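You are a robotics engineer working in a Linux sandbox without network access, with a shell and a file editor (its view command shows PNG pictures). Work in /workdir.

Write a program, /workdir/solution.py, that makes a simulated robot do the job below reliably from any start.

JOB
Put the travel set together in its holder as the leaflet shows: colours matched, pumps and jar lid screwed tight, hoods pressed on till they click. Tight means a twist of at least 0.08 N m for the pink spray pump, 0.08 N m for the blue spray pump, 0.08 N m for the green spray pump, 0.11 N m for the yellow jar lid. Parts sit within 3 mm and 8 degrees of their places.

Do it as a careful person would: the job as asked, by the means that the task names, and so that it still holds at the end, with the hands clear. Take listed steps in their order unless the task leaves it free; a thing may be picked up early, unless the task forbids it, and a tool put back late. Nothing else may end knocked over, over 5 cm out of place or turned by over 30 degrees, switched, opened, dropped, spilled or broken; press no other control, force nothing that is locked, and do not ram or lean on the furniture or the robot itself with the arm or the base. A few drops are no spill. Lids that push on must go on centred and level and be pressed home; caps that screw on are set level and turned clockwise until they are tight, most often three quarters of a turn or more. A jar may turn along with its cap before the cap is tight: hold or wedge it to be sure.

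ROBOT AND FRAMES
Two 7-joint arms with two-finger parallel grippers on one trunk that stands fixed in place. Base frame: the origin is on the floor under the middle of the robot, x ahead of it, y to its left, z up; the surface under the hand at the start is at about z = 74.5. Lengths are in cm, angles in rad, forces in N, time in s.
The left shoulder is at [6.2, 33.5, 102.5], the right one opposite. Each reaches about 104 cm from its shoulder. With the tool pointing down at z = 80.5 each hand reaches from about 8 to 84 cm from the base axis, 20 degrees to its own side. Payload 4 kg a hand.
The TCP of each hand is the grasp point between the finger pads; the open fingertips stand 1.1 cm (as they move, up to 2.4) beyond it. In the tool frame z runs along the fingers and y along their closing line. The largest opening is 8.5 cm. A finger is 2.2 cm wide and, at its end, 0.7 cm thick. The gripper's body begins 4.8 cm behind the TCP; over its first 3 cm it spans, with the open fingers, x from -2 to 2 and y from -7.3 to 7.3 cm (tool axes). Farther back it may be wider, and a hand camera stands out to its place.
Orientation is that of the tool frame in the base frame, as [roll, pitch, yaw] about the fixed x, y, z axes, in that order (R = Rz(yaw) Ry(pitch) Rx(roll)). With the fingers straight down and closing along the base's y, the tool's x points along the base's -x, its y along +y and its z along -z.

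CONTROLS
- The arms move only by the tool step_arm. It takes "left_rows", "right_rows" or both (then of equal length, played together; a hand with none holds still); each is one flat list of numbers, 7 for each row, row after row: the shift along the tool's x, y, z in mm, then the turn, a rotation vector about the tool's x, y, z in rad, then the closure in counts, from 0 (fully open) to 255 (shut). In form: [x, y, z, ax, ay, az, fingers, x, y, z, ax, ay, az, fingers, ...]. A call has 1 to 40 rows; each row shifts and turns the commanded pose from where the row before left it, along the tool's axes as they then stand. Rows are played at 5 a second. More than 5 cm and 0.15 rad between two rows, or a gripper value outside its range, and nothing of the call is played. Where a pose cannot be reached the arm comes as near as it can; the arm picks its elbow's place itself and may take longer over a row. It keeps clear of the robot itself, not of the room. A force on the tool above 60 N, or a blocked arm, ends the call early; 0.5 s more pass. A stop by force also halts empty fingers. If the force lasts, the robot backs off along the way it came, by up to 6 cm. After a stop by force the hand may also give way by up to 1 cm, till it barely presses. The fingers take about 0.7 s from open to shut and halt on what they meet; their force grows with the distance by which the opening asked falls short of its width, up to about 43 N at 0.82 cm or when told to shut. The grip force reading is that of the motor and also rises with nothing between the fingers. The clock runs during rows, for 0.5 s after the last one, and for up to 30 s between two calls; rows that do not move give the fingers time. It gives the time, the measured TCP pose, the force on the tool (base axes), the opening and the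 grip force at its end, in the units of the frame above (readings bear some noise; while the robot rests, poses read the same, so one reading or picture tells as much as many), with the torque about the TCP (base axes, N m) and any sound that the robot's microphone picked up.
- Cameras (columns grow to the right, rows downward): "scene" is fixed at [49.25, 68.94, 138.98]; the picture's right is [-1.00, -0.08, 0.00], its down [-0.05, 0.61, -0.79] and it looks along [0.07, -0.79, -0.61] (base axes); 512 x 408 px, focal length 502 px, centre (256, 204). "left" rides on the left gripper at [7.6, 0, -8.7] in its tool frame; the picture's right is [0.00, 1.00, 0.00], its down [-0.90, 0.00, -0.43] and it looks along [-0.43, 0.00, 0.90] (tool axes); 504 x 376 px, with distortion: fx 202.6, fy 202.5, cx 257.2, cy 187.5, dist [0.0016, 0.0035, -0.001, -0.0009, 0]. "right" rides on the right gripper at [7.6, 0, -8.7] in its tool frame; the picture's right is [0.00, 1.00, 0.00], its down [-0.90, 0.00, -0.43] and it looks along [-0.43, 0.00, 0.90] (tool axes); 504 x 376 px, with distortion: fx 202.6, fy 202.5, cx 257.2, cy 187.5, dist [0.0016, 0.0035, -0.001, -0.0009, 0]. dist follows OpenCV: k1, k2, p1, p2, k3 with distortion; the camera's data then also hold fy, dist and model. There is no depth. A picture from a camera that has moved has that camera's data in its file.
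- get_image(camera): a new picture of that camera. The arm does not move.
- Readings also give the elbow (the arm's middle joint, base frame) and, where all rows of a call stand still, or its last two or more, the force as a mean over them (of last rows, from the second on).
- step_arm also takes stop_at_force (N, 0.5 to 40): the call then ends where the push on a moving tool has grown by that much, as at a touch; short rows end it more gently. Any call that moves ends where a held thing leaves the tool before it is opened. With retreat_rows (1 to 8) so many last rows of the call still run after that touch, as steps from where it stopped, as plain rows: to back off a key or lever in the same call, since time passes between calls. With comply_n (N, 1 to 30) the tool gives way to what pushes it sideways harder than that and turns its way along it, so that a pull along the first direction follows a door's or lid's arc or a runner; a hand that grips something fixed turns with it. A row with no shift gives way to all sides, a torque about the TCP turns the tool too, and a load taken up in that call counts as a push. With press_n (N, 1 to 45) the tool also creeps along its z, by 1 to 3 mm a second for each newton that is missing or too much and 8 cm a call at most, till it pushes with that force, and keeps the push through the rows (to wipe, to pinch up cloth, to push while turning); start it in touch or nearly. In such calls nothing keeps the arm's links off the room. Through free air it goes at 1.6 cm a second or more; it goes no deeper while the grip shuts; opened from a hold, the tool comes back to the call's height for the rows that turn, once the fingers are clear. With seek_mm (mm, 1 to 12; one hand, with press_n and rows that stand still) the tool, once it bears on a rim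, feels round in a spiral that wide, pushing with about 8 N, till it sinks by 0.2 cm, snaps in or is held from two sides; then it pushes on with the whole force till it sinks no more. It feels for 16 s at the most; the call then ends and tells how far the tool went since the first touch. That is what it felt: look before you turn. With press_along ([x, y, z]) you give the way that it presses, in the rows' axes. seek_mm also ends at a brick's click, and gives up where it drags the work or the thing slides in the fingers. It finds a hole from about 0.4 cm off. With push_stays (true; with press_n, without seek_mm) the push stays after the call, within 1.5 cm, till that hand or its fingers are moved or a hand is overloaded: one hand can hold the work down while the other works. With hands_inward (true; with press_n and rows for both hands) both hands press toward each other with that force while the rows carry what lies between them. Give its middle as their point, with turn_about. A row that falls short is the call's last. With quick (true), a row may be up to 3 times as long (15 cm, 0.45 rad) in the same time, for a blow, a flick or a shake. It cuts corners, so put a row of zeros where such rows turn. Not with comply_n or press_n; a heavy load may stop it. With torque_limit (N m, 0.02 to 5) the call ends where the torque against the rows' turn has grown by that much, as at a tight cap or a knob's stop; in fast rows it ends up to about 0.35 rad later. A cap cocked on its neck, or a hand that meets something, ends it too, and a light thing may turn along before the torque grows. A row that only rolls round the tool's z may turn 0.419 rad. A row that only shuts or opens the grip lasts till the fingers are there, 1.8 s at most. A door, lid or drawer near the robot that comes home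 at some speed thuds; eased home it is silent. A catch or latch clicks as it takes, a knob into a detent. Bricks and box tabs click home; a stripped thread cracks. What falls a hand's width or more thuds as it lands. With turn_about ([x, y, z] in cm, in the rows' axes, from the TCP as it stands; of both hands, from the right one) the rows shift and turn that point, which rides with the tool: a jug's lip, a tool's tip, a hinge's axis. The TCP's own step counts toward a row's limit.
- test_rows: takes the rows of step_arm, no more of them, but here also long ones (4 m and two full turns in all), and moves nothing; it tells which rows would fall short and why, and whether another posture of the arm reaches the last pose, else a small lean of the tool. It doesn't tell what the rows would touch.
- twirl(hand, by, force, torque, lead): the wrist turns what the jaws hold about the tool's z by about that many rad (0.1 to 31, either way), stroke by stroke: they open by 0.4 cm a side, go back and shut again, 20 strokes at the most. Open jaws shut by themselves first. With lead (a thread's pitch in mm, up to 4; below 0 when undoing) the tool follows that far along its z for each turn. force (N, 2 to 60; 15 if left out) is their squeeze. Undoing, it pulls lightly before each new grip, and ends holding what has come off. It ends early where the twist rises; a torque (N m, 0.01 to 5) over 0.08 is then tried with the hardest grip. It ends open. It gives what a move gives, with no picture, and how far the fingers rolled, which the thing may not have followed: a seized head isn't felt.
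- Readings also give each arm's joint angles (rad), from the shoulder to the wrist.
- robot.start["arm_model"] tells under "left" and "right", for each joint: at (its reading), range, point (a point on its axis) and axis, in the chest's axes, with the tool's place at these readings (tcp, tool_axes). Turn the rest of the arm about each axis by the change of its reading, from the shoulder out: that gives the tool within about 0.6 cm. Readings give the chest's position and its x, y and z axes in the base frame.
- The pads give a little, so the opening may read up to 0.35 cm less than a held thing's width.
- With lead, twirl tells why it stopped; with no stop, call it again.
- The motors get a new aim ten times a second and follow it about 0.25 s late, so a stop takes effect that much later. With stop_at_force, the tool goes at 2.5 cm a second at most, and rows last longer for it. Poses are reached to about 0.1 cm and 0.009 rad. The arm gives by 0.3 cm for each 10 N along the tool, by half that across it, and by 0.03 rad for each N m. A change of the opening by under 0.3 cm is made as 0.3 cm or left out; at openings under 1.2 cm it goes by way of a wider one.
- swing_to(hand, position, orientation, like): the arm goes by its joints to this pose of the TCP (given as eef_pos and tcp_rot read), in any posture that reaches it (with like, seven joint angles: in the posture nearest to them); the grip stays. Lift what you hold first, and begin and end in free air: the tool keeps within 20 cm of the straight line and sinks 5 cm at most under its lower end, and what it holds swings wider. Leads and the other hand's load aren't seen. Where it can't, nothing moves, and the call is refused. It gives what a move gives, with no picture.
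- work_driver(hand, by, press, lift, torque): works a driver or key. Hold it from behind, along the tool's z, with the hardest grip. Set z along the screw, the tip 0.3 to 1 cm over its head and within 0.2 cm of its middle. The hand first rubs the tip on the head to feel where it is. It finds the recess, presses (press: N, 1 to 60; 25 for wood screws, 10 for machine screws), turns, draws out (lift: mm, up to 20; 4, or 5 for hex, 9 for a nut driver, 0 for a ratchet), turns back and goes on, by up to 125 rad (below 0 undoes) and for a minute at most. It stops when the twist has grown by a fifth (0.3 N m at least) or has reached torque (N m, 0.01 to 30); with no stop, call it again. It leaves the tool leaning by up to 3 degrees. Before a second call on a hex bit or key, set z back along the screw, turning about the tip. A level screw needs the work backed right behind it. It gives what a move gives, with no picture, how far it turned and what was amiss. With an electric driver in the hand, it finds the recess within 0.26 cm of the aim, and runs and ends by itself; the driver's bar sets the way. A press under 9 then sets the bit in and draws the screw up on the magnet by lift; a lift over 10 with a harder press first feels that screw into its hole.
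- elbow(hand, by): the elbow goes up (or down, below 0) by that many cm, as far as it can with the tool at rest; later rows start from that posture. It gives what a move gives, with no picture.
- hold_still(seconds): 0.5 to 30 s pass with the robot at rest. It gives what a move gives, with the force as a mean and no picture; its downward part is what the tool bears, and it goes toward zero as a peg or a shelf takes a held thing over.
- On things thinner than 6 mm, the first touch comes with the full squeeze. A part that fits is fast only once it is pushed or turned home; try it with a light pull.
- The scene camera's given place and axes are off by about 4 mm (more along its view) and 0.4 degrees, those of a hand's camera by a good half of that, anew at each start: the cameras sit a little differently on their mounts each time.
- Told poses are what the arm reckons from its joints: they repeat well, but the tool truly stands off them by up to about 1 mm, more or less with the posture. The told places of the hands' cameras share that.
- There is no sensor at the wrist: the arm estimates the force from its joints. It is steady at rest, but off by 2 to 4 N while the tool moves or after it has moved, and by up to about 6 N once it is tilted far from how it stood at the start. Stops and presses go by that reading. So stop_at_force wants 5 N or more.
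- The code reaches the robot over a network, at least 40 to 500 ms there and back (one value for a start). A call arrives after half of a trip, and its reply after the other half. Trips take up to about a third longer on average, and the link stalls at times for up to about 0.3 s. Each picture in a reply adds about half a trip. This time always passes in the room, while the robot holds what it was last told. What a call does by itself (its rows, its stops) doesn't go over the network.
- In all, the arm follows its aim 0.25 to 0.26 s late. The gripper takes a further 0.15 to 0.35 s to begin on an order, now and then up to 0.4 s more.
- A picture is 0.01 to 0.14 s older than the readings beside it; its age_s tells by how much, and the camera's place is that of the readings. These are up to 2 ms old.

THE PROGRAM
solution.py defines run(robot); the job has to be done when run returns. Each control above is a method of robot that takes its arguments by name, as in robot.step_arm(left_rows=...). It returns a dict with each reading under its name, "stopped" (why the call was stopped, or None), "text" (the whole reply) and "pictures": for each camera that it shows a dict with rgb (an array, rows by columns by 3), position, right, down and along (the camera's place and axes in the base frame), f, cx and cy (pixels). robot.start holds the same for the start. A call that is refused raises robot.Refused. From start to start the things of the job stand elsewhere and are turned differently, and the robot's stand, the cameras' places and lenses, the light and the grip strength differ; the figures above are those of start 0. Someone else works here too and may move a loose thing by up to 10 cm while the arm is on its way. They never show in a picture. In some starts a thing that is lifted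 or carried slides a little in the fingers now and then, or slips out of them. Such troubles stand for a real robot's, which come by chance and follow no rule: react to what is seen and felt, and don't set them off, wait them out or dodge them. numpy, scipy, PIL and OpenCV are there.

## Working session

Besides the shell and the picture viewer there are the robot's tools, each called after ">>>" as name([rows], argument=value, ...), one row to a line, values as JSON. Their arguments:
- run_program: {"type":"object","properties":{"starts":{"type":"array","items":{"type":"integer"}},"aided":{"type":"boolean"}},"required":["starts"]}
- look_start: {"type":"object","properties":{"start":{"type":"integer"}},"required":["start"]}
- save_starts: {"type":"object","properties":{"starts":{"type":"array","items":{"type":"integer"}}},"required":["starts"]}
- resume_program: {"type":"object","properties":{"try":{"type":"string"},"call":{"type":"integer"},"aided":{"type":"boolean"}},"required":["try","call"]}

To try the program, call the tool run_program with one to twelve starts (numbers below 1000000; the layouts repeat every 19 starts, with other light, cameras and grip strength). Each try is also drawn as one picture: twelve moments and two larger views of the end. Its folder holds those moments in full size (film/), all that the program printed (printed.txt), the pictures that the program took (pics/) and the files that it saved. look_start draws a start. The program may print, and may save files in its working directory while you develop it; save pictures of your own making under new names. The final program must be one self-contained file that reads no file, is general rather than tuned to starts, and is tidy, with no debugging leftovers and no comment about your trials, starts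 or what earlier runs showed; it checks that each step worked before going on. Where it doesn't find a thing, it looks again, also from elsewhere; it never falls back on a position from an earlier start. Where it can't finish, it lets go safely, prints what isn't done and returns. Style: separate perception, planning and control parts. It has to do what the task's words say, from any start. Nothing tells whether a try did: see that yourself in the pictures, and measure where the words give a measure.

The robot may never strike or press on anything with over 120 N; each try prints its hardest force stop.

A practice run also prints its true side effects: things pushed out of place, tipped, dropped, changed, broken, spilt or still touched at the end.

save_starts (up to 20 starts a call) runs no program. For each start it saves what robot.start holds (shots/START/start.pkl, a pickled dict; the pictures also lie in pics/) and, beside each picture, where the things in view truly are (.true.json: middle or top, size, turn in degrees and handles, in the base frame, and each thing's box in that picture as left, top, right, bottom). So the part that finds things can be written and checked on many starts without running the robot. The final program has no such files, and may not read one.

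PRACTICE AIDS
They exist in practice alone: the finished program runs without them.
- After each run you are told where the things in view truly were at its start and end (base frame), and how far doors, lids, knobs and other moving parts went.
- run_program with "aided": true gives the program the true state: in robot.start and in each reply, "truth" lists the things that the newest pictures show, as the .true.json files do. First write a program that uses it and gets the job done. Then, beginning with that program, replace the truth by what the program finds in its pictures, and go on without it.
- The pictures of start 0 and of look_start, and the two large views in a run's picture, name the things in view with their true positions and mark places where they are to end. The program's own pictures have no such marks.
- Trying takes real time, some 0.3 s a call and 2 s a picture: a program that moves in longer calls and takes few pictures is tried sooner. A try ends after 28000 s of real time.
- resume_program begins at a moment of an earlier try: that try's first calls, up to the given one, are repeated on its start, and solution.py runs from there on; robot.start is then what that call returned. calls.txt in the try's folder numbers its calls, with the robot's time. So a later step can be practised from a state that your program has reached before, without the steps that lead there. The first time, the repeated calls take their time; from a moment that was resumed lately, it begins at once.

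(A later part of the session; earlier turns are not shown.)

```bash
cd /workdir && cat dev/trace.py dev/rp.py dev/view.py
```

```text
# ---- dev-only tracing
import pickle as _pk, time as _tm, traceback as _tb, os as _os
np.set_printoptions(suppress=True, linewidth=220, precision=2)
_J = {}; _LOG = []; _TR = {}
def _clock(): return _J['job'].hands[0].readings.get('clock', 0)
_F = open('trace.txt', 'w')
_print = print
def print(*a): _print(*a, file=_F, flush=True); _print(str(a[0])[:160])
def _say(*a): _print('%6.1f #%d' % (_clock(), _J['n']), *a, file=_F, flush=True)
def _true(t):
    for n, v in _TR.items():
        if n.split()[-1] == t.name.split()[-1] and (not t.is_part or n.split()[0] == t.name.split()[0]): return v
def _err(t, pose):
    v = _true(t)
    if v is None or pose is None: return ''
    return 'err %s tilt %.0f/%s' % (np.round((pose.apply(t.model.shape.middle) - v['centre']) * 10).astype(int), np.degrees(angle_between(pose.axis, Z)), v.get('tilt'))
def _wrap(cls, name, before=None, after=None):
    f = getattr(cls, name)
    def g(self, *a, **k):
        c = before(self, *a, **k) if before else None
        r = f(self, *a, **k)
        if after: after(self, r, c, *a, **k)
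        return r
    setattr(cls, name, g)
_call = Hand.call
class _Spy:
    def __init__(s, robot): s.r = robot; s.start = robot.start; s.Refused = robot.Refused
    def __getattr__(s, name):
        def f(**k):
            _J['n'] += 1
            if 'job' in _J and _clock() > 2400: raise TimeoutError('dev cutoff')
            r = getattr(s.r, name)(**k)
            for t in r.get('truth') or (): _TR[t['name']] = t
            odd = {a[:46]: str(v)[:110] for a, v in r.items() if not a.startswith(('left_', 'right_', 'chest')) and a not in ('text', 'truth', 'pictures', 'clock', 'stopped') and 'joints allow' not in a and v is not None and not (name == 'test_rows' and 'fall short' not in a) and 'as was asked' not in str(v) and 'amount asked' not in str(v)}
            if odd and name != 'get_image': _say('   ', name, odd)
            if name == 'get_image':
                h = k['camera']; rd = _J['job'].hands[0].readings
                _LOG.append(dict(n=_J['n'], cam=h, truth=r.get('truth'), read={a: v for a, v in rd.items() if a.startswith(h)}, stack=[f.name for f in _tb.extract_stack()[-12:]], state=_state(),
                                 pic={a: v for a, v in r['pictures'][h].items() if a != 'rgb'}))
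            return r
        return f
def _pp(P): return None if P is None else (P.R, P.p)
def _state():
    j = _J['job']; S = j.scene
    return dict(things=[(_pp(t.pose), t.last_seen, t.seat is not None, _pp(t.in_seat), t.fastened) for t in S.things], cams=[_pp(h.camera.correction) for h in j.hands],
                fix=[x and (x[0].solids, _pp(x[1])) for x in (S.leaflet, S.towel)], parked=[h.parked for h in j.hands], opening=[h.opening for h in j.hands],
                loads=[h.load and (h.load.name, _pp(h.grip.held), h.grip.width) for h in j.hands])
def _desc(t): return 'tilt %.0f yaw %.0f' % (np.degrees(angle_between(t.axis, -Z)), np.degrees(t.yaw))
_wrap(Job, '__init__', after=lambda s, *a: _J.update(job=s))
_wrap(Job, 'take_stock', after=lambda s, *a: _say('stock', 'leaflet' if s.scene.leaflet[0].width < 100 else 'NO LEAFLET', [t.name for t in s.scene.things if t.pose is None], [(np.degrees(rotvec(h.camera.correction.R)), h.camera.correction.p) for h in s.hands], 'cpu %.0f' % _tm.process_time()))
_wrap(Job, 'advance', before=lambda s, p, sp: (_say('==', p.name, sp), _J.setdefault('states', {}).update({_J['n']: _state()})))
_wrap(Job, 'locate', after=lambda s, r, c, p: _say('  located', p.centre, p.pose.axis, _err(p, p.pose)))
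_wrap(Job, 'inspect_set', after=lambda s, r, c, p: _say('  set', _err(s.scene.holder, s.scene.holder.pose), p.name, 'seated' if p.seat else 'LOOSE', 'fast' if p.fastened else 'UNFAST', _err(p, p.pose)))
_wrap(Planner, 'plan', after=lambda s, t, c: _say('  plan', t and (t.hand.side, round(t.cost, 1), 'w%.1f+%.1f' % (t.grip.width, t.opening - t.grip.width), _desc(t.tool), 'RELAY' if t.rest else '')))
_wrap(Scene, 'drift', after=lambda s, d, c, t, v: _say('    drift', t.name, d and ((d.apply(t.centre) - t.centre) * 10, np.degrees(rotvec(d.R)).round(1)), _err(t, d and d @ t.pose)))
def _inhand(s, r, c, part, held, view):
    m = part.model.shape.middle
    _say('    in hand', r and ('SLID', (r.apply(m) - held.apply(m)) * 10, round(np.degrees(rotvec(r.R @ held.R.T))[1], 1)), 'pred', _err(part, view.tool @ held), 'fit', _err(part, r and view.tool @ r))
_wrap(Scene, 'slid_pose', after=_inhand)
_wrap(Hand, 'touch', after=lambda s, r, c, goal, force, *a, **k: (r or force < 7) and _say('    touch', r, 'left', s.pose.p - goal.p, 'F', s.reading('force')))
_wrap(Hand, 'twist', after=lambda s, r, c, *a: _say('    twist %.0f' % np.degrees(r[0]), r[1], 'z %.2f' % s.pose.p[2], 'gap', s.gap, 'T', s.reading('torque')[2]))
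_wrap(Hand, 'press', after=lambda s, r, c, f, rows: rows > 3 and _say('    press', f, 'z %.2f' % s.pose.p[2]))
_wrap(Hand, 'swing', before=lambda s, p: _say('    SWING', p.p, _desc(p), s.joints))
_wrap(Handler, 'feel_in', before=lambda s, h, tool, *a: _say('    feel', _desc(tool)))
def _sb(self, *a):
    Exception.__init__(self, *a); _say('  !! setback', *a, [f.name for f in _tb.extract_stack()[-9:-1] if f.name != 'g'])
Setback.__init__ = _sb
_cs = Scene.check_seated
def _check(self, focus, views):
    for part in self.seated:
        o = self.bodies(part); pose = refine(part.model, part.pose, views, o, SEATED); e, sh = presence(part.model, pose, views, o)
        d = pose.p - self.goal(part).p; tl = np.degrees(angle_between(pose.axis, Z))
        if part is focus or sh < 0.55 and e > 100: _say('    seated?', part.name, 'px %.0f share %.2f' % (e, sh), d * 10, 'tilt %.1f' % tl)
    _cs(self, focus, views)
Scene.check_seated = _check
_run = run
def run(robot):
    _J['n'] = 0
    try: _run(_Spy(robot))
    except TimeoutError: print('DEV CUTOFF')
    except Exception: print(_tb.format_exc()[-1500:])
    _say('cpu %.0f' % _tm.process_time())
    _pk.dump((_LOG, _J.get('states')), open('log.pkl', 'wb'))
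"""offline replay of a traced run: R=Run('017_start0'); R.scene(i) state before picture i; R.view(i)"""
import sys,time,pickle,glob; sys.path.insert(0,'/workdir/dev')
from ov import *; from view import sheet, load as loadim
G=build(); globals().update(G)
np.set_printoptions(suppress=True,linewidth=200,precision=2)
def PP(x): return None if x is None else Pose(*x)
class Run:
    def __init__(s,name):
        s.dir='/workdir/runs/'+name; s.L,s.states=pickle.load(open(s.dir+'/log.pkl','rb')); s.cams={h:Camera() for h in('left','right')}
        s.start=int(name.split('start')[1].split('_')[0]); s.cache={}
        s.files=sorted((f for f in glob.glob(s.dir+'/pics/*.png') if not f.split('/')[-1].startswith('000')),key=lambda f:int(f.split('/')[-1].split('_')[0]))
    def idx(s,n): return next(i for i,l in enumerate(s.L) if l['n']>=n)
    def between(s,a,b): return [i for i,l in enumerate(s.L) if a<=l['n']<=b]
    def scene(s,i,cams=True):
        st=s.L[i]['state']; S=Scene()
        for t,(p,ls,seated,ins,f) in zip(S.things,st['things']):
            t.pose,t.last_seen,t.in_seat,t.fastened=PP(p),ls,PP(ins),f
            if seated: t.seat=S.base_of(t)
        S.leaflet,S.towel=[x and (Shape(list(x[0])),PP(x[1])) for x in st['fix']]
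        if cams:
            for h,c in zip(('left','right'),st['cams']): s.cams[h].correction=PP(c)
        return S
    def load(s,i,S):
        l=s.L[i]; x=l['state']['loads'][l['cam']=='right']
        return x and (next(t for t in S.things if t.name==x[0]),PP(x[1]),x[2])
    def view(s,i):
        if i not in s.cache:
            l=s.L[i]; h=l['cam']; r=l['read']; pic=dict(l['pic'],rgb=loadim(s.files[i]))
            s.cache[i]=View(pic,s.cams[h],Pose(Rotation.from_euler('xyz',r[h+'_tcp_rot']).as_matrix(),r[h+'_eef_pos']),r[h+'_finger_gap'])
        return s.cache[i]
    def truth(s,i,t):
        for j in range(i,-1,-1):
            for v in s.L[j]['truth'] or ():
                n=v['name']
                if n.split()[-1]==t.name.split()[-1] and (not t.is_part or n.split()[0]==t.name.split()[0]): return v
    def err(s,i,t,pose):
        v=s.truth(i,t)
        if pose is None or v is None: return 'None'
        return '%s %.0f/%s'%(np.round((pose.apply(t.model.shape.middle)-v['centre'])*10).astype(int),np.degrees(angle_between(pose.axis,Z)),v.get('tilt'))
import sys, pickle, numpy as np, cv2
from PIL import Image
def sheet(ims, out, cols=2, scale=1.0, labels=None):
    ims=[cv2.resize(np.ascontiguousarray(i),None,fx=scale,fy=scale,interpolation=cv2.INTER_CUBIC if scale>=1 else cv2.INTER_AREA) if scale!=1 else i.copy() for i in ims]
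    H=max(i.shape[0] for i in ims); W=max(i.shape[1] for i in ims)
    rows=(len(ims)+cols-1)//cols
    S=np.zeros((rows*H,cols*W,3),np.uint8)
    for k,i in enumerate(ims):
        if i.ndim==2: i=np.dstack([i]*3)
        i=np.ascontiguousarray(i)
        if labels: cv2.putText(i,str(labels[k]),(3,14),cv2.FONT_HERSHEY_SIMPLEX,0.45,(255,255,0),1,cv2.LINE_AA)
        S[k//cols*H:k//cols*H+i.shape[0],k%cols*W:k%cols*W+i.shape[1]]=i
    Image.fromarray(S).save(out)
def load(p): return np.array(Image.open(p).convert('RGB'))
if __name__=='__main__':
    out=sys.argv[1]; cols=int(sys.argv[2]); sc=float(sys.argv[3])
    sheet([load(p) for p in sys.argv[4:]],out,cols,sc,[p.split('/')[-1] for p in sys.argv[4:]])
```

>>> run_program(starts=[0,1,2,3,4,5], aided=true)

```text
start 0: the program ran to its end; ended at 1654 s after 1021 calls; force stops 0; side effects: none; picture: runs/018_start0/film.png
truly, at the start (base frame, cm): travel set holder middle [54.0, -9.0, 75.8], turned -96.0 degrees; pink travel bottle middle [44.2, 9.8, 78.7], turned 131.0 degrees; blue travel bottle middle [59.9, 9.9, 79.5], turned 178.0 degrees; green travel bottle middle [53.6, 10.0, 79.5], turned -66.0 degrees; yellow travel jar middle [59.2, 26.9, 77.4], turned 166.0 degrees; pink spray pump middle [41.7, -36.8, 75.8], turned -19.0 degrees; pink pump hood middle [54.1, -29.2, 76.6], turned -121.0 degrees; blue spray pump middle [53.2, -38.8, 76.6], turned -66.0 degrees; blue pump hood middle [50.1, -46.3, 76.6], turned -33.0 degrees; green spray pump middle [42.8, -42.7, 75.8], turned 104.0 degrees; green pump hood middle [46.6, -27.1, 75.7], turned -169.0 degrees; yellow jar lid middle [48.4, 19.9, 75.6], turned 31.0 degrees; pump rack middle [55.6, -38.5, 78.2], turned -83.0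 degrees; bottle board middle [59.1, 17.8, 74.9], turned -98.0 degrees
truly, at the end (base frame, cm): travel set holder middle [54.2, -9.2, 75.8], turned -96.0 degrees; pink travel bottle middle [55.1, -0.5, 79.2], turned -95.0 degrees; blue travel bottle middle [54.5, -5.9, 79.2], turned -94.0 degrees; green travel bottle middle [54.0, -11.3, 79.2], turned 174.0 degrees; yellow travel jar middle [53.3, -17.5, 77.1], turned -6.0 degrees; pink spray pump middle [55.1, -0.5, 80.9], turned 96.0 degrees; pink pump hood middle [55.1, -0.5, 85.1], turned 131.0 degrees; blue spray pump middle [54.5, -5.9, 80.9], turned 6.0 degrees; blue pump hood middle [54.5, -5.9, 85.1], turned -7.0 degrees; green spray pump middle [54.0, -11.3, 80.9], turned 168.0 degrees; green pump hood middle [54.0, -11.3, 85.1], turned 118.0 degrees; yellow jar lid middle [53.3, -17.5, 79.1], turned 82.0 degrees; pump rack middle [55.6, -38.5, 78.2], turned -83.0 degrees; teal face towel middle [76.6, -63.9, 76.5], its own corners [[82.7, -73.8, 75.9], [69.8, -64.0, 74.8], [69.3, -65.2, 78.6], [86.9, -54.8, 74.8]], 32% lying open
blue pump: the blue pump is no longer where it was
The travel set is complete.

start 1: the program ran to its end; ended at 1787 s after 990 calls; force stops 0; side effects: none; picture: runs/018_start1/film.png
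truly, at the start (base frame, cm): travel set holder middle [60.1, 1.2, 75.8], turned 42.0 degrees; pink travel bottle middle [67.3, 41.3, 78.7], turned -31.0 degrees; blue travel bottle middle [64.7, 20.4, 79.5], turned -5.0 degrees; green travel bottle middle [59.0, 38.9, 79.5], turned -72.0 degrees; yellow travel jar middle [42.9, 22.7, 76.6], turned -69.0 degrees; pink spray pump middle [40.7, -25.2, 75.8], turned -1.0 degrees; pink pump hood middle [59.3, -40.8, 76.6], turned -169.0 degrees; blue spray pump middle [44.6, -40.6, 75.8], turned -133.0 degrees; blue pump hood middle [64.4, -16.4, 75.8], turned 172.0 degrees; green spray pump middle [49.5, -17.8, 75.8], turned 123.0 degrees; green pump hood middle [53.2, -40.9, 76.6], turned -178.0 degrees; yellow jar lid middle [43.0, 38.8, 75.1], turned 80.0 degrees; pump rack middle [53.9, -30.9, 78.2], turned -86.0 degrees; bottle board middle [56.5, 29.0, 74.9], turned -90.0 degrees; travel set leaflet middle [89.6, 7.3, 87.8], turned -97.0 degrees
truly, at the end (base frame, cm): travel set holder middle [60.3, 1.1, 75.8], turned 41.0 degrees; pink travel bottle middle [53.9, -4.6, 79.2], turned -139.0 degrees; blue travel bottle middle [57.9, -1.0, 79.2], turned 131.0 degrees; green travel bottle middle [62.0, 2.5, 79.2], turned -49.0 degrees; yellow travel jar middle [66.6, 6.6, 77.1], turned -140.0 degrees; pink spray pump middle [53.9, -4.6, 80.9], turned -145.0 degrees; pink pump hood middle [53.9, -4.6, 85.1], turned -111.0 degrees; blue spray pump middle [57.9, -1.0, 80.9], turned 22.0 degrees; blue pump hood middle [57.9, -1.0, 85.1], turned 65.0 degrees; green spray pump middle [62.0, 2.5, 80.9], turned 83.0 degrees; green pump hood middle [62.0, 2.5, 85.1], turned 156.0 degrees; yellow jar lid middle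 [66.6, 6.6, 79.1], turned -58.0 degrees; pump rack middle [53.9, -30.9, 78.2], turned -86.0 degrees; bottle board middle [56.5, 29.0, 74.9], turned -90.0 degrees; teal face towel middle [76.6, -53.9, 76.5], its own corners [[82.7, -63.8, 75.9], [69.8, -54.0, 74.8], [69.3, -55.2, 78.6], [86.9, -44.8, 74.8]], 32% lying open
blue pump: the blue pump cannot be put there as it is held
green pump: the blue pump cannot be put there as it is held
The travel set is complete.

start 2: the program ran to its end; ended at 832 s after 434 calls; force stops 0; side effects: tv green pump is still touched; picture: runs/018_start2/film.png
truly, at the start (base frame, cm): travel set holder middle [52.4, 4.0, 75.8], turned -1.0 degrees; pink travel bottle middle [58.7, 12.4, 76.1], turned -145.0 degrees; blue travel bottle middle [38.1, 20.8, 78.7], turned 153.0 degrees; green travel bottle middle [32.6, 35.4, 78.7], turned -146.0 degrees; yellow travel jar middle [52.2, 22.8, 77.4], turned 30.0 degrees; pink spray pump middle [33.8, -21.7, 75.8], turned -29.0 degrees; pink pump hood middle [33.3, -39.7, 75.8], turned -47.0 degrees; blue spray pump middle [56.3, -36.1, 75.8], turned 178.0 degrees; blue pump hood middle [46.7, -29.6, 76.6], turned 104.0 degrees; green spray pump middle [30.2, -32.2, 75.8], turned 16.0 degrees; green pump hood middle [50.6, -13.8, 75.7], turned 177.0 degrees; yellow jar lid middle [44.2, 36.8, 75.7], turned 10.0 degrees; pump rack middle [47.4, -26.5, 78.2], turned -86.0 degrees; bottle board middle [51.1, 27.0, 74.9], turned -65.0 degrees; teal face towel middle [66.5, -54.0, 76.5], its own corners [[72.7, -63.8, 75.9], [59.8, -54.0, 74.8], [59.3, -55.2, 78.6], [76.9, -44.8, 74.8]], 32% lying open; travel set leaflet middle [83.2, -2.9, 87.8], turned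 -79.0 degrees
truly, at the end (base frame, cm): travel set holder middle [52.4, 3.9, 75.8], turned -1.0 degrees; pink travel bottle middle [43.7, 4.1, 79.2], turned -1.0 degrees; blue travel bottle middle [49.0, 4.0, 79.2], turned -91.0 degrees; green travel bottle middle [54.5, 3.8, 79.2], turned -1.0 degrees; yellow travel jar middle [60.6, 3.7, 77.1], turned 89.0 degrees; pink spray pump middle [40.1, -9.2, 75.8], turned -90.0 degrees; pink pump hood middle [33.3, -39.7, 75.8], turned -47.0 degrees; blue spray pump middle [51.7, 25.5, 76.6], turned 90.0 degrees; blue pump hood middle [46.7, -29.6, 76.6], turned 104.0 degrees; green spray pump middle [30.1, -32.1, 89.4], turned 16.0 degrees; green pump hood middle [50.6, -13.8, 75.7], turned 177.0 degrees; yellow jar lid middle [44.2, 36.8, 75.7], turned 10.0 degrees; pump rack middle [47.4, -26.5, 78.2], turned -86.0 degrees; bottle board middle [51.1, 27.0, 74.9], turned -65.0 degrees; teal face towel middle [66.5, -54.0, 76.5], its own corners [[72.7, -63.8, 75.9], [59.8, -54.0, 74.8], [59.3, -55.2, 78.6], [76.9, -44.8, 74.8]], 32% lying open
pink pump: the pink pump cannot be put there as it is held
blue pump: the blue pump did not go in
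green pump: the green pump cannot be put there as it is held
pink pump: there is no place to put the green pump down
blue pump: there is no place to put the green pump down
green pump: there is no place to put the green pump down
pink pump: there is no place to put the green pump down
blue pump: there is no place to put the green pump down
green pump: there is no place to put the green pump down
pink pump: there is no place to put the green pump down
blue pump: there is no place to put the green pump down
green pump: there is no place to put the green pump down
pink pump: there is no place to put the green pump down
blue pump: there is no place to put the green pump down
green pump: there is no place to put the green pump down
pink pump: there is no place to put the green pump down
blue pump: there is no place to put the green pump down
green pump: there is no place to put the green pump down
pink pump: there is no place to put the green pump down
blue pump: there is no place to put the green pump down
green pump: there is no place to put the green pump down
pink pump: there is no place to put the green pump down
blue pump: there is no place to put the green pump down
green pump: there is no place to put the green pump down
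yellow lid: there is no place to put the green pump down
yellow lid: there is no place to put the green pump down
yellow lid: there is no place to put the green pump down
yellow lid: there is no place to put the green pump down
yellow lid: there is no place to put the green pump down
yellow lid: there is no place to put the green pump down
yellow lid: there is no place to put the green pump down
yellow lid: there is no place to put the green pump down
there is no place to put the green pump down
Not done: pink pump, blue pump, green pump, pink hood, blue hood, green hood, yellow lid.

start 3: the program ran to its end; ended at 531 s after 335 calls; force stops 0; side effects: tv blue pump is still touched; picture: runs/018_start3/film.png
truly, at the start (base frame, cm): travel set holder middle [54.8, 2.8, 75.8], turned 17.0 degrees; pink travel bottle middle [37.1, 33.3, 78.7], turned 33.0 degrees; blue travel bottle middle [62.7, 40.6, 78.7], turned 115.0 degrees; green travel bottle middle [48.8, 19.6, 79.5], turned 93.0 degrees; yellow travel jar middle [53.3, 43.0, 77.1], turned -10.0 degrees; pink spray pump middle [45.7, -28.6, 76.6], turned -4.0 degrees; pink pump hood middle [39.5, -35.2, 76.1], turned -111.0 degrees; blue spray pump middle [44.5, -20.5, 76.6], turned -113.0 degrees; blue pump hood middle [38.1, -20.2, 75.7], turned 84.0 degrees; green spray pump middle [37.3, -40.7, 75.8], turned -164.0 degrees; green pump hood middle [57.2, -37.2, 76.6], turned -49.0 degrees; yellow jar lid middle [59.3, 20.4, 75.8], turned 144.0 degrees; pump rack middle [50.0, -26.9, 78.2], turned -89.0 degrees; bottle board middle [50.8, 29.9, 74.9], turned -88.0 degrees; travel set leaflet middle [87.4, -6.3, 87.8], turned -97.0 degrees
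truly, at the end (base frame, cm): travel set holder middle [54.8, 2.8, 75.8], turned 17.0 degrees; pink travel bottle middle [46.5, 0.3, 79.2], turned -163.0 degrees; blue travel bottle middle [51.7, 1.8, 79.2], turned -74.0 degrees; green travel bottle middle [56.9, 3.4, 79.2], turned 17.0 degrees; yellow travel jar middle [62.7, 5.1, 77.1], turned -73.0 degrees; pink spray pump middle [55.9, -8.9, 75.8], turned -90.0 degrees; pink pump hood middle [39.5, -35.2, 76.1], turned -111.0 degrees; blue spray pump middle [44.5, -20.6, 89.2], turned -113.0 degrees; blue pump hood middle [38.1, -20.2, 75.7], turned 84.0 degrees; green spray pump middle [37.3, -40.7, 75.8], turned -164.0 degrees; green pump hood middle [57.2, -37.2, 76.6], turned -49.0 degrees; yellow jar lid middle [59.3, 20.4, 75.8], turned 144.0 degrees; pump rack middle [50.0, -26.9, 78.2], turned -89.0 degrees; bottle board middle [50.8, 29.9, 74.9], turned -88.0 degrees; teal face towel middle [71.6, -53.9, 76.5], its own corners [[77.7, -63.8, 75.9], [64.8, -54.0, 74.8], [64.3, -55.2, 78.6], [81.9, -44.8, 74.8]], 32% lying open; travel set leaflet middle [87.4, -6.3, 87.8], turned -97.0 degrees
pink pump: the pink pump cannot be put there as it is held
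blue pump: the blue pump cannot be put there as it is held
green pump: there is no place to put the blue pump down
pink pump: there is no place to put the blue pump down
blue pump: there is no place to put the blue pump down
green pump: there is no place to put the blue pump down
pink pump: there is no place to put the blue pump down
blue pump: there is no place to put the blue pump down
green pump: there is no place to put the blue pump down
pink pump: there is no place to put the blue pump down
blue pump: there is no place to put the blue pump down
green pump: there is no place to put the blue pump down
pink pump: there is no place to put the blue pump down
blue pump: there is no place to put the blue pump down
green pump: there is no place to put the blue pump down
pink pump: there is no place to put the blue pump down
blue pump: there is no place to put the blue pump down
green pump: there is no place to put the blue pump down
pink pump: there is no place to put the blue pump down
blue pump: there is no place to put the blue pump down
green pump: there is no place to put the blue pump down
pink pump: there is no place to put the blue pump down
blue pump: there is no place to put the blue pump down
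green pump: there is no place to put the blue pump down
yellow lid: there is no place to put the blue pump down
yellow lid: there is no place to put the blue pump down
yellow lid: there is no place to put the blue pump down
yellow lid: there is no place to put the blue pump down
yellow lid: there is no place to put the blue pump down
yellow lid: there is no place to put the blue pump down
yellow lid: there is no place to put the blue pump down
yellow lid: there is no place to put the blue pump down
there is no place to put the blue pump down
Not done: pink pump, blue pump, green pump, pink hood, blue hood, green hood, yellow lid.

start 4: the program ran to its end; ended at 1777 s after 941 calls; force stops 0; side effects: none; picture: runs/018_start4/film.png
truly, at the start (base frame, cm): travel set holder middle [34.0, -3.2, 75.8], turned -91.0 degrees; pink travel bottle middle [42.2, 20.0, 79.5], turned -156.0 degrees; blue travel bottle middle [55.0, 25.1, 79.5], turned -145.0 degrees; green travel bottle middle [31.7, 38.2, 76.1], turned -23.0 degrees; yellow travel jar middle [41.2, 28.1, 77.4], turned 176.0 degrees; pink spray pump middle [34.3, -37.5, 75.9], turned -176.0 degrees; pink pump hood middle [55.6, -21.5, 75.7], turned -18.0 degrees; blue spray pump middle [46.1, -45.3, 75.8], turned 149.0 degrees; blue pump hood middle [45.4, -34.2, 76.6], turned 46.0 degrees; green spray pump middle [47.4, -22.1, 75.8], turned -90.0 degrees; green pump hood middle [37.6, -47.0, 75.8], turned 57.0 degrees; yellow jar lid middle [44.7, 36.4, 75.8], turned 142.0 degrees; pump rack middle [46.5, -34.0, 78.2], turned -90.0 degrees; bottle board middle [48.4, 24.7, 74.9], turned -92.0 degrees
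truly, at the end (base frame, cm): travel set holder middle [33.9, -3.3, 75.8], turned -91.0 degrees; pink travel bottle middle [34.1, 5.5, 79.2], turned 179.0 degrees; blue travel bottle middle [33.9, 0.1, 79.2], turned 89.0 degrees; green travel bottle middle [33.9, -5.3, 79.2], turned 89.0 degrees; yellow travel jar middle [33.8, -11.6, 77.1], turned 179.0 degrees; pink spray pump middle [34.1, 5.5, 80.9], turned 157.0 degrees; pink pump hood middle [34.1, 5.5, 85.1], turned 165.0 degrees; blue spray pump middle [33.9, 0.1, 80.9], turned 150.0 degrees; blue pump hood middle [33.9, 0.1, 85.1], turned -179.0 degrees; green spray pump middle [33.9, -5.3, 80.9], turned -64.0 degrees; green pump hood middle [33.9, -5.3, 85.1], turned 116.0 degrees; yellow jar lid middle [33.8, -11.6, 79.1], turned -66.0 degrees; pump rack middle [46.5, -34.0, 78.2], turned -90.0 degrees; teal face towel middle [66.6, -58.9, 76.5], its own corners [[72.7, -68.8, 75.9], [59.8, -59.0, 74.8], [59.3, -60.2, 78.6], [76.9, -49.8, 74.8]], 32% lying open; bottle board middle [48.4, 24.7, 74.9], turned -92.0 degrees
green bottle: the green bottle is no longer where it was
The travel set is complete.

start 5: the program ran to its end; ended at 1774 s after 1212 calls; force stops 0; side effects: none; picture: runs/018_start5/film.png
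truly, at the start (base frame, cm): travel set holder middle [39.8, -2.7, 75.8], turned -108.0 degrees; pink travel bottle middle [60.4, 30.2, 79.5], turned 15.0 degrees; blue travel bottle middle [39.6, 30.7, 78.7], turned -32.0 degrees; green travel bottle middle [45.8, 14.1, 79.5], turned 36.0 degrees; yellow travel jar middle [59.7, 19.2, 77.4], turned -162.0 degrees; pink spray pump middle [52.8, -19.7, 75.8], turned 50.0 degrees; pink pump hood middle [50.7, -36.4, 76.6], turned -149.0 degrees; blue spray pump middle [58.1, -21.7, 75.8], turned -129.0 degrees; blue pump hood middle [41.1, -33.3, 75.8], turned 121.0 degrees; green spray pump middle [44.0, -24.8, 75.8], turned 60.0 degrees; green pump hood middle [53.0, -44.4, 76.6], turned 172.0 degrees; yellow jar lid middle [38.5, 14.6, 75.1], turned 160.0 degrees; pump rack middle [54.9, -34.2, 78.2], turned -84.0 degrees; bottle board middle [52.8, 24.2, 74.9], turned -92.0 degrees; teal face towel middle [71.6, -58.9, 76.5], its own corners [[77.7, -68.8, 75.9], [64.8, -59.0, 74.8], [64.3, -60.2, 78.6], [81.9, -49.8, 74.8]], 32% lying open
truly, at the end (base frame, cm): travel set holder middle [40.0, -2.2, 75.8], turned -109.0 degrees; pink travel bottle middle [42.8, 6.1, 79.2], turned -18.0 degrees; blue travel bottle middle [41.1, 1.0, 79.2], turned -109.0 degrees; green travel bottle middle [39.4, -4.2, 79.2], turned -19.0 degrees; yellow travel jar middle [37.4, -10.0, 77.1], turned 71.0 degrees; pink spray pump middle [42.8, 6.1, 80.9], turned 86.0 degrees; pink pump hood middle [42.8, 6.1, 85.1], turned -112.0 degrees; blue spray pump middle [41.1, 1.0, 80.9], turned 154.0 degrees; blue pump hood middle [41.1, 1.0, 85.1], turned 57.0 degrees; green spray pump middle [39.4, -4.2, 80.9], turned -107.0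 degrees; green pump hood middle [39.4, -4.2, 85.1], turned 97.0 degrees; yellow jar lid middle [37.4, -10.0, 79.1], turned 79.0 degrees; pump rack middle [54.9, -34.2, 78.2], turned -84.0 degrees; teal face towel middle [71.6, -58.9, 76.5], its own corners [[77.7, -68.8, 75.9], [64.8, -59.0, 74.8], [64.3, -60.2, 78.6], [81.9, -49.8, 74.8]], 32% lying open; bottle board middle [52.8, 24.2, 74.9], turned -92.0 degrees
pink pump: the pink pump cannot be put there as it is held
blue pump: the blue pump cannot be put there as it is held
green pump: the green pump cannot be put there as it is held
pink pump: the pink pump cannot be put there as it is held
green pump: the green pump cannot be put there as it is held
pink pump: the green pump slipped out of the fingers
pink pump: the pink pump cannot be put there as it is held
The travel set is complete.
```

```bash
cd /workdir && grep -v "no place to put" runs/018_start2/trace.txt | cut -c1-230 | head -150
```

```text
 119.8 #74     drift holder (array([0.32, 0.09, 0.02]), array([-0.3,  0. ,  0. ])) err [-1 -2  0] tilt 0/0
 119.8 #74 stock leaflet [] [(array([-0.37,  0.16,  0.02]), array([-0.11, -0.07,  0.01])), (array([-0.33,  0.02,  0.07]), array([0.15, 0.31, 0.13]))] cpu 47
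 119.8 #74 == pink bottle 0.0
 162.2 #83   located [59.46 11.31 76.11] [ 0.58 -0.81  0.  ] err [0 0 0] tilt 90/90
 162.2 #83   plan ('right', np.float64(8.5), 'w3.2+1.2', 'tilt 30 yaw 126', '')
 176.7 #88     drift pink bottle (array([ 0.13, -0.89, -0.03]), array([ 0. , -0. , -0.8])) err [ 0 -1  0] tilt 90/90
 182.4 #90     drift pink bottle (array([ 0.49, -1.05, -0.02]), array([ 0. ,  0. , -0.6])) err [ 1 -1  0] tilt 90/90
 193.7 #97     in hand None pred err [ 1 -1  0] tilt 90/90 fit 
 201.7 #100     in hand None pred err [0 0 1] tilt 0/0 fit 
 201.7 #100     drift holder (array([0., 0., 0.]), array([0., 0., 0.])) err [-1 -2  0] tilt 0/0
 207.6 #102     in hand None pred err [1 0 1] tilt 0/0 fit 
 207.6 #102     drift holder (array([ 0.19, -0.4 ,  0.2 ]), array([-0.1,  0.1, -0. ])) err [-1 -2  0] tilt 0/0
 207.6 #102     feel tilt 60 yaw -92
 218.4 #107     touch True left [0.04 0.04 0.8 ] F [0.5, -1.6, 0.4]
 235.6 #118     seated? pink bottle px 638 share 0.94 [ 0.48 -0.68  0.05] tilt 0.3
 235.6 #118   set err [-1 -1  0] tilt 0/0 pink bottle seated fast err [ 1 -1  0] tilt 0/0
 235.6 #118 == blue bottle 0.0
 254.8 #129   located [38.1  20.69 80.  ] [-0. -0.  1.] err [ 0 -1  0] tilt 0/0
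 254.8 #129   plan ('left', np.float64(3.0), 'w3.2+1.9', 'tilt 0 yaw 64', '')
 261.9 #132     drift blue bottle (array([-0.1 , -0.01,  0.03]), array([-0. ,  0. , -0.3])) err [ 0 -1  0] tilt 0/0
 265.7 #134     drift blue bottle (array([-0.06,  0.08,  0.12]), array([-0. ,  0. , -0.3])) err [ 0 -1  0] tilt 0/0
 277.4 #141     in hand None pred err [ 0 -1  1] tilt 0/0 fit 
 286.0 #144     in hand None pred err [ 0 -1  0] tilt 0/0 fit 
 286.0 #144     drift holder (array([-0.41,  0.59,  0.04]), array([0. , 0.1, 0.2])) err [-2  0  0] tilt 0/0
 291.9 #146     in hand None pred err [0 0 0] tilt 0/0 fit 
 291.9 #146     drift holder (array([-0.48,  0.62,  0.25]), array([-0., -0., -0.])) err [-1  0  0] tilt 0/0
 291.9 #146     feel tilt 0 yaw 179
 303.0 #151     touch True left [ 0.03 -0.02  0.7 ] F [2.1, 1.7, 2.4]
 317.6 #162     seated? blue bottle px 573 share 0.99 [ 0.6  -0.53  0.08] tilt 0.6
 317.6 #162   set err [-1  0  0] tilt 0/0 blue bottle seated fast err [ 1 -1  0] tilt 0/0
 317.6 #162 == green bottle 0.0
 329.9 #171   located [32.64 35.34 80.  ] [ 0. -0.  1.] err [ 0 -1  0] tilt 0/0
 329.9 #171   plan ('left', np.float64(3.7), 'w3.2+1.9', 'tilt 0 yaw -146', '')
 335.0 #174     drift green bottle (array([0.08, 0.12, 0.04]), array([-0. , -0. ,  0.1])) err [ 0 -1  0] tilt 0/0
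 338.9 #176     drift green bottle (array([ 0.08, -0.01,  0.1 ]), array([ 0. , -0. ,  0.2])) err [ 0 -1  0] tilt 0/0
 350.5 #183     in hand None pred err [0 0 0] tilt 0/0 fit 
 357.2 #186     in hand None pred err [0 0 0] tilt 0/0 fit 
 357.2 #186     drift holder (array([-0.01, -0.04, -0.02]), array([ 0.,  0., -0.])) err [-1  0  0] tilt 0/0
 363.1 #188     in hand None pred err [ 0  0 -1] tilt 0/1 fit 
 363.1 #188     drift holder (array([-0.04, -0.11,  0.76]), array([ 0.1, -0. , -0.1])) err [-1  0  1] tilt 0/0
 363.1 #188     feel tilt 0 yaw -1
 374.1 #193     touch True left [ 0.01 -0.01  0.59] F [1.5, 1.5, 2.2]
 388.1 #204     seated? green bottle px 646 share 0.80 [ 0.1  -0.79 -0.16] tilt 0.1
 388.1 #204   set err [-1 -1  0] tilt 0/0 green bottle seated fast err [ 0 -1  0] tilt 0/0
 388.1 #204 == yellow jar 0.0
 400.4 #213   located [52.19 22.74 77.78] [ 0. -0.  1.] err [ 0 -1  1] tilt 0/0
 400.4 #213   plan ('left', np.float64(4.2), 'w4.0+1.9', 'tilt 0 yaw 121', '')
 405.4 #216     drift yellow jar (array([0., 0., 0.]), array([0., 0., 0.])) err [ 0 -1  1] tilt 0/0
 410.1 #218     drift yellow jar (array([-0.04,  0.07,  0.22]), array([-0. , -0. , -0.8])) err [ 0 -1  1] tilt 0/0
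 422.0 #225     in hand None pred err [0 0 0] tilt 0/0 fit 
 432.1 #228     in hand None pred err [1 0 0] tilt 0/1 fit 
 432.1 #228     drift holder (array([-0.01,  0.08,  0.1 ]), array([-0.1,  0. ,  0.1])) err [-1 -1  0] tilt 0/0
 438.1 #230     in hand None pred err [ 0  0 -1] tilt 0/0 fit 
 438.1 #230     drift holder (array([ 0.05,  0.03, -0.25]), array([-0.1,  0. ,  0.1])) err [-1 -1  0] tilt 0/0
 438.1 #230     feel tilt 0 yaw 179
 449.2 #235     touch True left [0.03 0.02 0.8 ] F [2.8, 0.2, 3.0]
 465.2 #246     seated? yellow jar px 174 share 0.69 [-1.08 -0.96  0.52] tilt 1.3
 465.2 #246   set err [-2 -1  0] tilt 0/0 yellow jar seated fast err [ 0 -1  1] tilt 0/0
 465.2 #246 == pink pump 0.0
 482.6 #257   located [ 31.85 -20.69  75.77] [-0.87  0.49 -0.  ] err [ 0 -1  0] tilt 90/90
 482.6 #257   plan ('left', np.float64(9.2), 'w2.5+1.9', 'tilt 30 yaw -30', '')
 498.6 #262     drift pink pump (array([-0.82,  0.34, -0.07]), array([0. , 0. , 0.1])) err [-1 -1  0] tilt 90/90
 504.2 #264     drift pink pump (array([-0.88,  0.31, -0.24]), array([0. , 0. , 0.2])) err [-1 -1 -1] tilt 90/90
 517.7 #271     in hand None pred err [ 1  0 -1] tilt 90/90 fit 
 524.4 #274     in hand ('SLID', array([ 0.59, -0.14, -1.72]), np.float64(4.6)) pred err [1 1 0] tilt 0/0 fit err [-1  0  0] tilt 4/0
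 524.4 #274   !! setback the pink pump cannot be put there as it is held ['run', 'assemble', 'advance', 'bring', 'deliver', 'insert', 'bring_over']
pink pump: the pink pump cannot be put there as it is held
 531.2 #277     in hand ('SLID', array([-1.47,  0.63,  1.35]), np.float64(-5.0)) pred err [ 0 -1  1] tilt 90/85 fit err [-1 -1 -1] tilt 85/85
 534.2 #280     in hand None pred err [-1  0 -1] tilt 90/90 fit 
 547.0 #283     touch True left [-0.02 -0.05  1.08] F [2.0, 0.4, 2.4]
 562.2 #294   set err [-1 -1  0] tilt 0/0 blue pump LOOSE UNFAST err [ 0 -2  0] tilt 90/90
 562.2 #294 == blue pump 0.0
 580.2 #305   located [ 58.57 -36.29  75.77] [ 1.   -0.03 -0.  ] err [ 0 -1  0] tilt 90/90
 580.2 #305   plan ('right', np.float64(6.9), 'w2.5+1.9', 'tilt 15 yaw -2', 'RELAY')
 588.1 #308     drift blue pump (array([ 0.35, -0.3 , -0.19]), array([0. , 0. , 0.3])) err [ 1 -2  0] tilt 90/90
 593.9 #310     drift blue pump (array([ 0.03, -0.3 , -0.15]), array([-0. , -0. ,  0.3])) err [ 0 -2  0] tilt 90/90
 605.3 #317     in hand None pred err [ 0 -1  0] tilt 90/90 fit 
 612.3 #320     in hand None pred err [0 0 0] tilt 90/90 fit 
 623.6 #323     touch True left [ 0.02 -0.04  1.19] F [0.1, -1.7, 0.3]
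 645.1 #336   located [49.77 24.63 76.57] [-1.   -0.01 -0.  ] err [ 0 -2  0] tilt 90/90
 645.1 #336   plan ('left', np.float64(8.2), 'w2.5+1.9', 'tilt 30 yaw 0', '')
 653.2 #339     drift blue pump (array([-0.19, -0.01, -0.1 ]), array([-0. ,  0. ,  0.4])) err [ 0 -1  0] tilt 90/90
 658.7 #341     drift blue pump (array([-0.35, -0.15, -0.3 ]), array([-0. ,  0. ,  0.2])) err [ 0 -2 -1] tilt 90/90
 671.1 #348     in hand None pred err [0 0 1] tilt 90/86 fit 
 677.9 #351     in hand None pred err [-1  1  1] tilt 0/4 fit 
 677.9 #351     drift holder (array([-0.02, -0.55,  0.79]), array([-0. , -0. ,  0.3])) err [-1 -1  1] tilt 0/0
 681.3 #353     in hand ('SLID', array([ 1.17, -0.02, -1.49]), np.float64(4.9)) pred err [0 0 0] tilt 0/1 fit err [0 2 0] tilt 5/1
 681.3 #353     drift holder (array([ 0.22, -0.13,  0.62]), array([-0. , -0.1,  0.1])) err [-1 -1  1] tilt 0/0
 681.3 #353     feel tilt 65 yaw 92
 690.2 #358     touch True left [-0.03 -0.05  7.56] F [3.1, -0.5, 1.4]
 693.8 #360     touch True left [0.05 0.02 7.54] F [2.5, 2.3, -0.2]
 697.4 #362     touch True left [-0.    0.04  7.51] F [1.9, 0.3, 0.4]
 701.0 #364     touch True left [-0.03 -0.03  7.52] F [1.7, -1.4, -0.3]
 704.6 #366     touch True left [ 0.02 -0.01  7.5 ] F [0.3, 0.7, 1.9]
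 708.1 #368     touch True left [-0.01  0.01  7.53] F [1.1, 0.3, 1.1]
 714.7 #371     touch True left [-0.02 -0.05  6.36] F [1.7, -0.8, 1.5]
 718.2 #373     touch True left [0.05 0.05 6.43] F [1.8, -0.5, 1.6]
 722.0 #375     touch True left [-0.03 -0.03  6.45] F [2.3, -0.1, 2.5]
 725.6 #377     touch True left [-0.02  0.01  6.46] F [1.3, -1.3, 1.4]
 729.2 #379     touch True left [0.04 0.06 6.52] F [1.4, 0.8, 1.0]
 732.9 #381     touch True left [-0.11 -0.12  6.47] F [1.4, 0.7, 2.0]
 736.7 #383     touch True left [0.06 0.01 6.41] F [0.6, -1.4, 2.2]
 740.2 #385     touch True left [-0.06  0.03  6.38] F [1.2, -0.5, 1.2]
 744.0 #387     touch True left [ 0.01 -0.01  6.36] F [1.5, -0.9, 3.7]
 747.8 #389     touch True left [0.04 0.06 6.3 ] F [0.6, -0.3, 1.7]
 751.3 #391     touch True left [ 0.03 -0.03  6.38] F [2.4, 1.0, 2.9]
 751.3 #391   !! setback the blue pump did not go in ['assemble', 'advance', 'bring', 'deliver', 'insert', 'feel_in']
blue pump: the blue pump did not go in
 756.9 #394     in hand ('SLID', array([1.63, 1.18, 0.94]), np.float64(0.5)) pred err [-1  0  2] tilt 90/83 fit err [ 1 -1  1] tilt 91/83
 759.8 #397     in hand None pred err [2 0 2] tilt 90/83 fit 
 770.7 #400     touch True left [-0.03 -0.04  1.15] F [0.0, -0.5, 0.6]
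 788.0 #411     seated? yellow jar px 186 share 0.51 [-0.75 -0.18  0.53] tilt 0.4
 788.0 #411   set err [-1  0  0] tilt 0/0 green pump LOOSE UNFAST err [ 0 -1  0] tilt 90/90
 788.0 #411 == green pump 0.0
 806.7 #422   located [ 30.84 -34.43  75.77] [ 0.29 -0.96 -0.  ] err [ 0 -1  0] tilt 90/90
 806.7 #422   plan ('right', np.float64(7.8), 'w2.5+1.9', 'tilt 30 yaw 107', '')
 813.9 #425     drift green pump (array([ 0.3 , -0.33, -0.09]), array([ 0.,  0., -1.])) err [ 1 -1  0] tilt 90/90
 819.5 #427     drift green pump (array([ 0.66, -0.54, -0.27]), array([ 0. ,  0. , -0.9])) err [ 1 -1 -1] tilt 90/90
 831.2 #434     in hand ('SLID', array([ 1.66, -0.21, -1.11]), np.float64(4.8)) pred err [ 1 -3 -1] tilt 90/90 fit err [ 0 -2  1] tilt 95/90
 831.2 #434   !! setback the green pump cannot be put there as it is held ['run', 'assemble', 'advance', 'bring', 'deliver', 'insert', 'bring_over']
green pump: the green pump cannot be put there as it is held
Not done: pink pump, blue pump, green pump, pink hood, blue hood, green hood, yellow lid.
 831.2 #434 cpu 93
```

```bash
cd /workdir && grep -v "no place to put" runs/018_start3/trace.txt | cut -c1-230 | sed -n '/== pink pump/,$p' | head -60
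```

```text
 365.7 #242 == pink pump 0.0
 379.0 #253   located [ 45.87 -26.38  76.57] [ 0.07  1.   -0.  ] err [0 0 0] tilt 90/90
 379.0 #253   plan ('right', np.float64(5.1), 'w2.5+1.9', 'tilt 15 yaw -94', 'RELAY')
 389.9 #256     drift pink pump (array([-0.02, -0.26, -0.09]), array([-0. ,  0. ,  0.1])) err [0 0 0] tilt 90/90
 394.6 #258     drift pink pump (array([ 0.16,  0.  , -0.2 ]), array([ 0. , -0. , -0.1])) err [ 0  0 -1] tilt 90/90
 404.5 #265     in hand None pred err [1 0 0] tilt 90/90 fit 
 409.1 #268     in hand None pred err [0 1 1] tilt 90/90 fit 
 419.2 #271     touch True left [-0.01 -0.07  1.25] F [0.3, -0.8, 0.2]
 431.6 #282   located [53.71 -9.51 75.77] [-1.    0.01 -0.  ] err [-1  0  0] tilt 90/90
 431.6 #282   plan ('right', np.float64(7.4), 'w2.5+1.9', 'tilt 30 yaw -1', '')
 439.7 #285     drift pink pump (array([-0.5 ,  0.21, -0.08]), array([0. , 0. , 0.4])) err [-1  0  0] tilt 90/90
 444.9 #287     drift pink pump (array([-0.54, -0.18, -0.29]), array([-0. , -0. ,  0.4])) err [-1  0 -1] tilt 90/90
 455.4 #294     in hand None pred err [0 0 0] tilt 90/90 fit 
 463.2 #297     in hand ('SLID', array([ 1.68, -0.36, -1.22]), np.float64(5.1)) pred err [0 0 1] tilt 0/0 fit err [-1  0  0] tilt 5/0
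 463.2 #297   !! setback the pink pump cannot be put there as it is held ['run', 'assemble', 'advance', 'bring', 'deliver', 'insert', 'bring_over']
pink pump: the pink pump cannot be put there as it is held
 470.0 #300     in hand None pred err [1 1 1] tilt 90/85 fit 
 480.5 #303     touch True left [0.05 0.09 1.22] F [1.4, 0.4, -2.2]
 494.4 #314   set err [-1 -1  0] tilt 0/0 blue pump LOOSE UNFAST err [ 0 -1  0] tilt 90/90
 494.4 #314 == blue pump 0.0
 504.8 #323   located [ 46.55 -21.48  76.57] [ 0.92 -0.39 -0.  ] err [ 0 -1  0] tilt 90/90
 504.8 #323   plan ('right', np.float64(5.8), 'w2.5+1.9', 'tilt 15 yaw 157', 'RELAY')
 515.8 #326     drift blue pump (array([ 0.2 , -0.15, -0.05]), array([-0. , -0. , -0.3])) err [ 0 -1  0] tilt 90/90
 520.7 #328     drift blue pump (array([ 0.18, -0.08, -0.15]), array([ 0. ,  0. , -0.3])) err [ 0 -1  0] tilt 90/90
 530.3 #335     in hand None pred err [1 0 0] tilt 90/90 fit 
 530.3 #335   !! setback the blue pump cannot be put there as it is held ['run', 'run', 'assemble', 'advance', 'bring', 'set_down', 'bring_over']
blue pump: the blue pump cannot be put there as it is held
Not done: pink pump, blue pump, green pump, pink hood, blue hood, green hood, yellow lid.
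 530.3 #335 cpu 91
```

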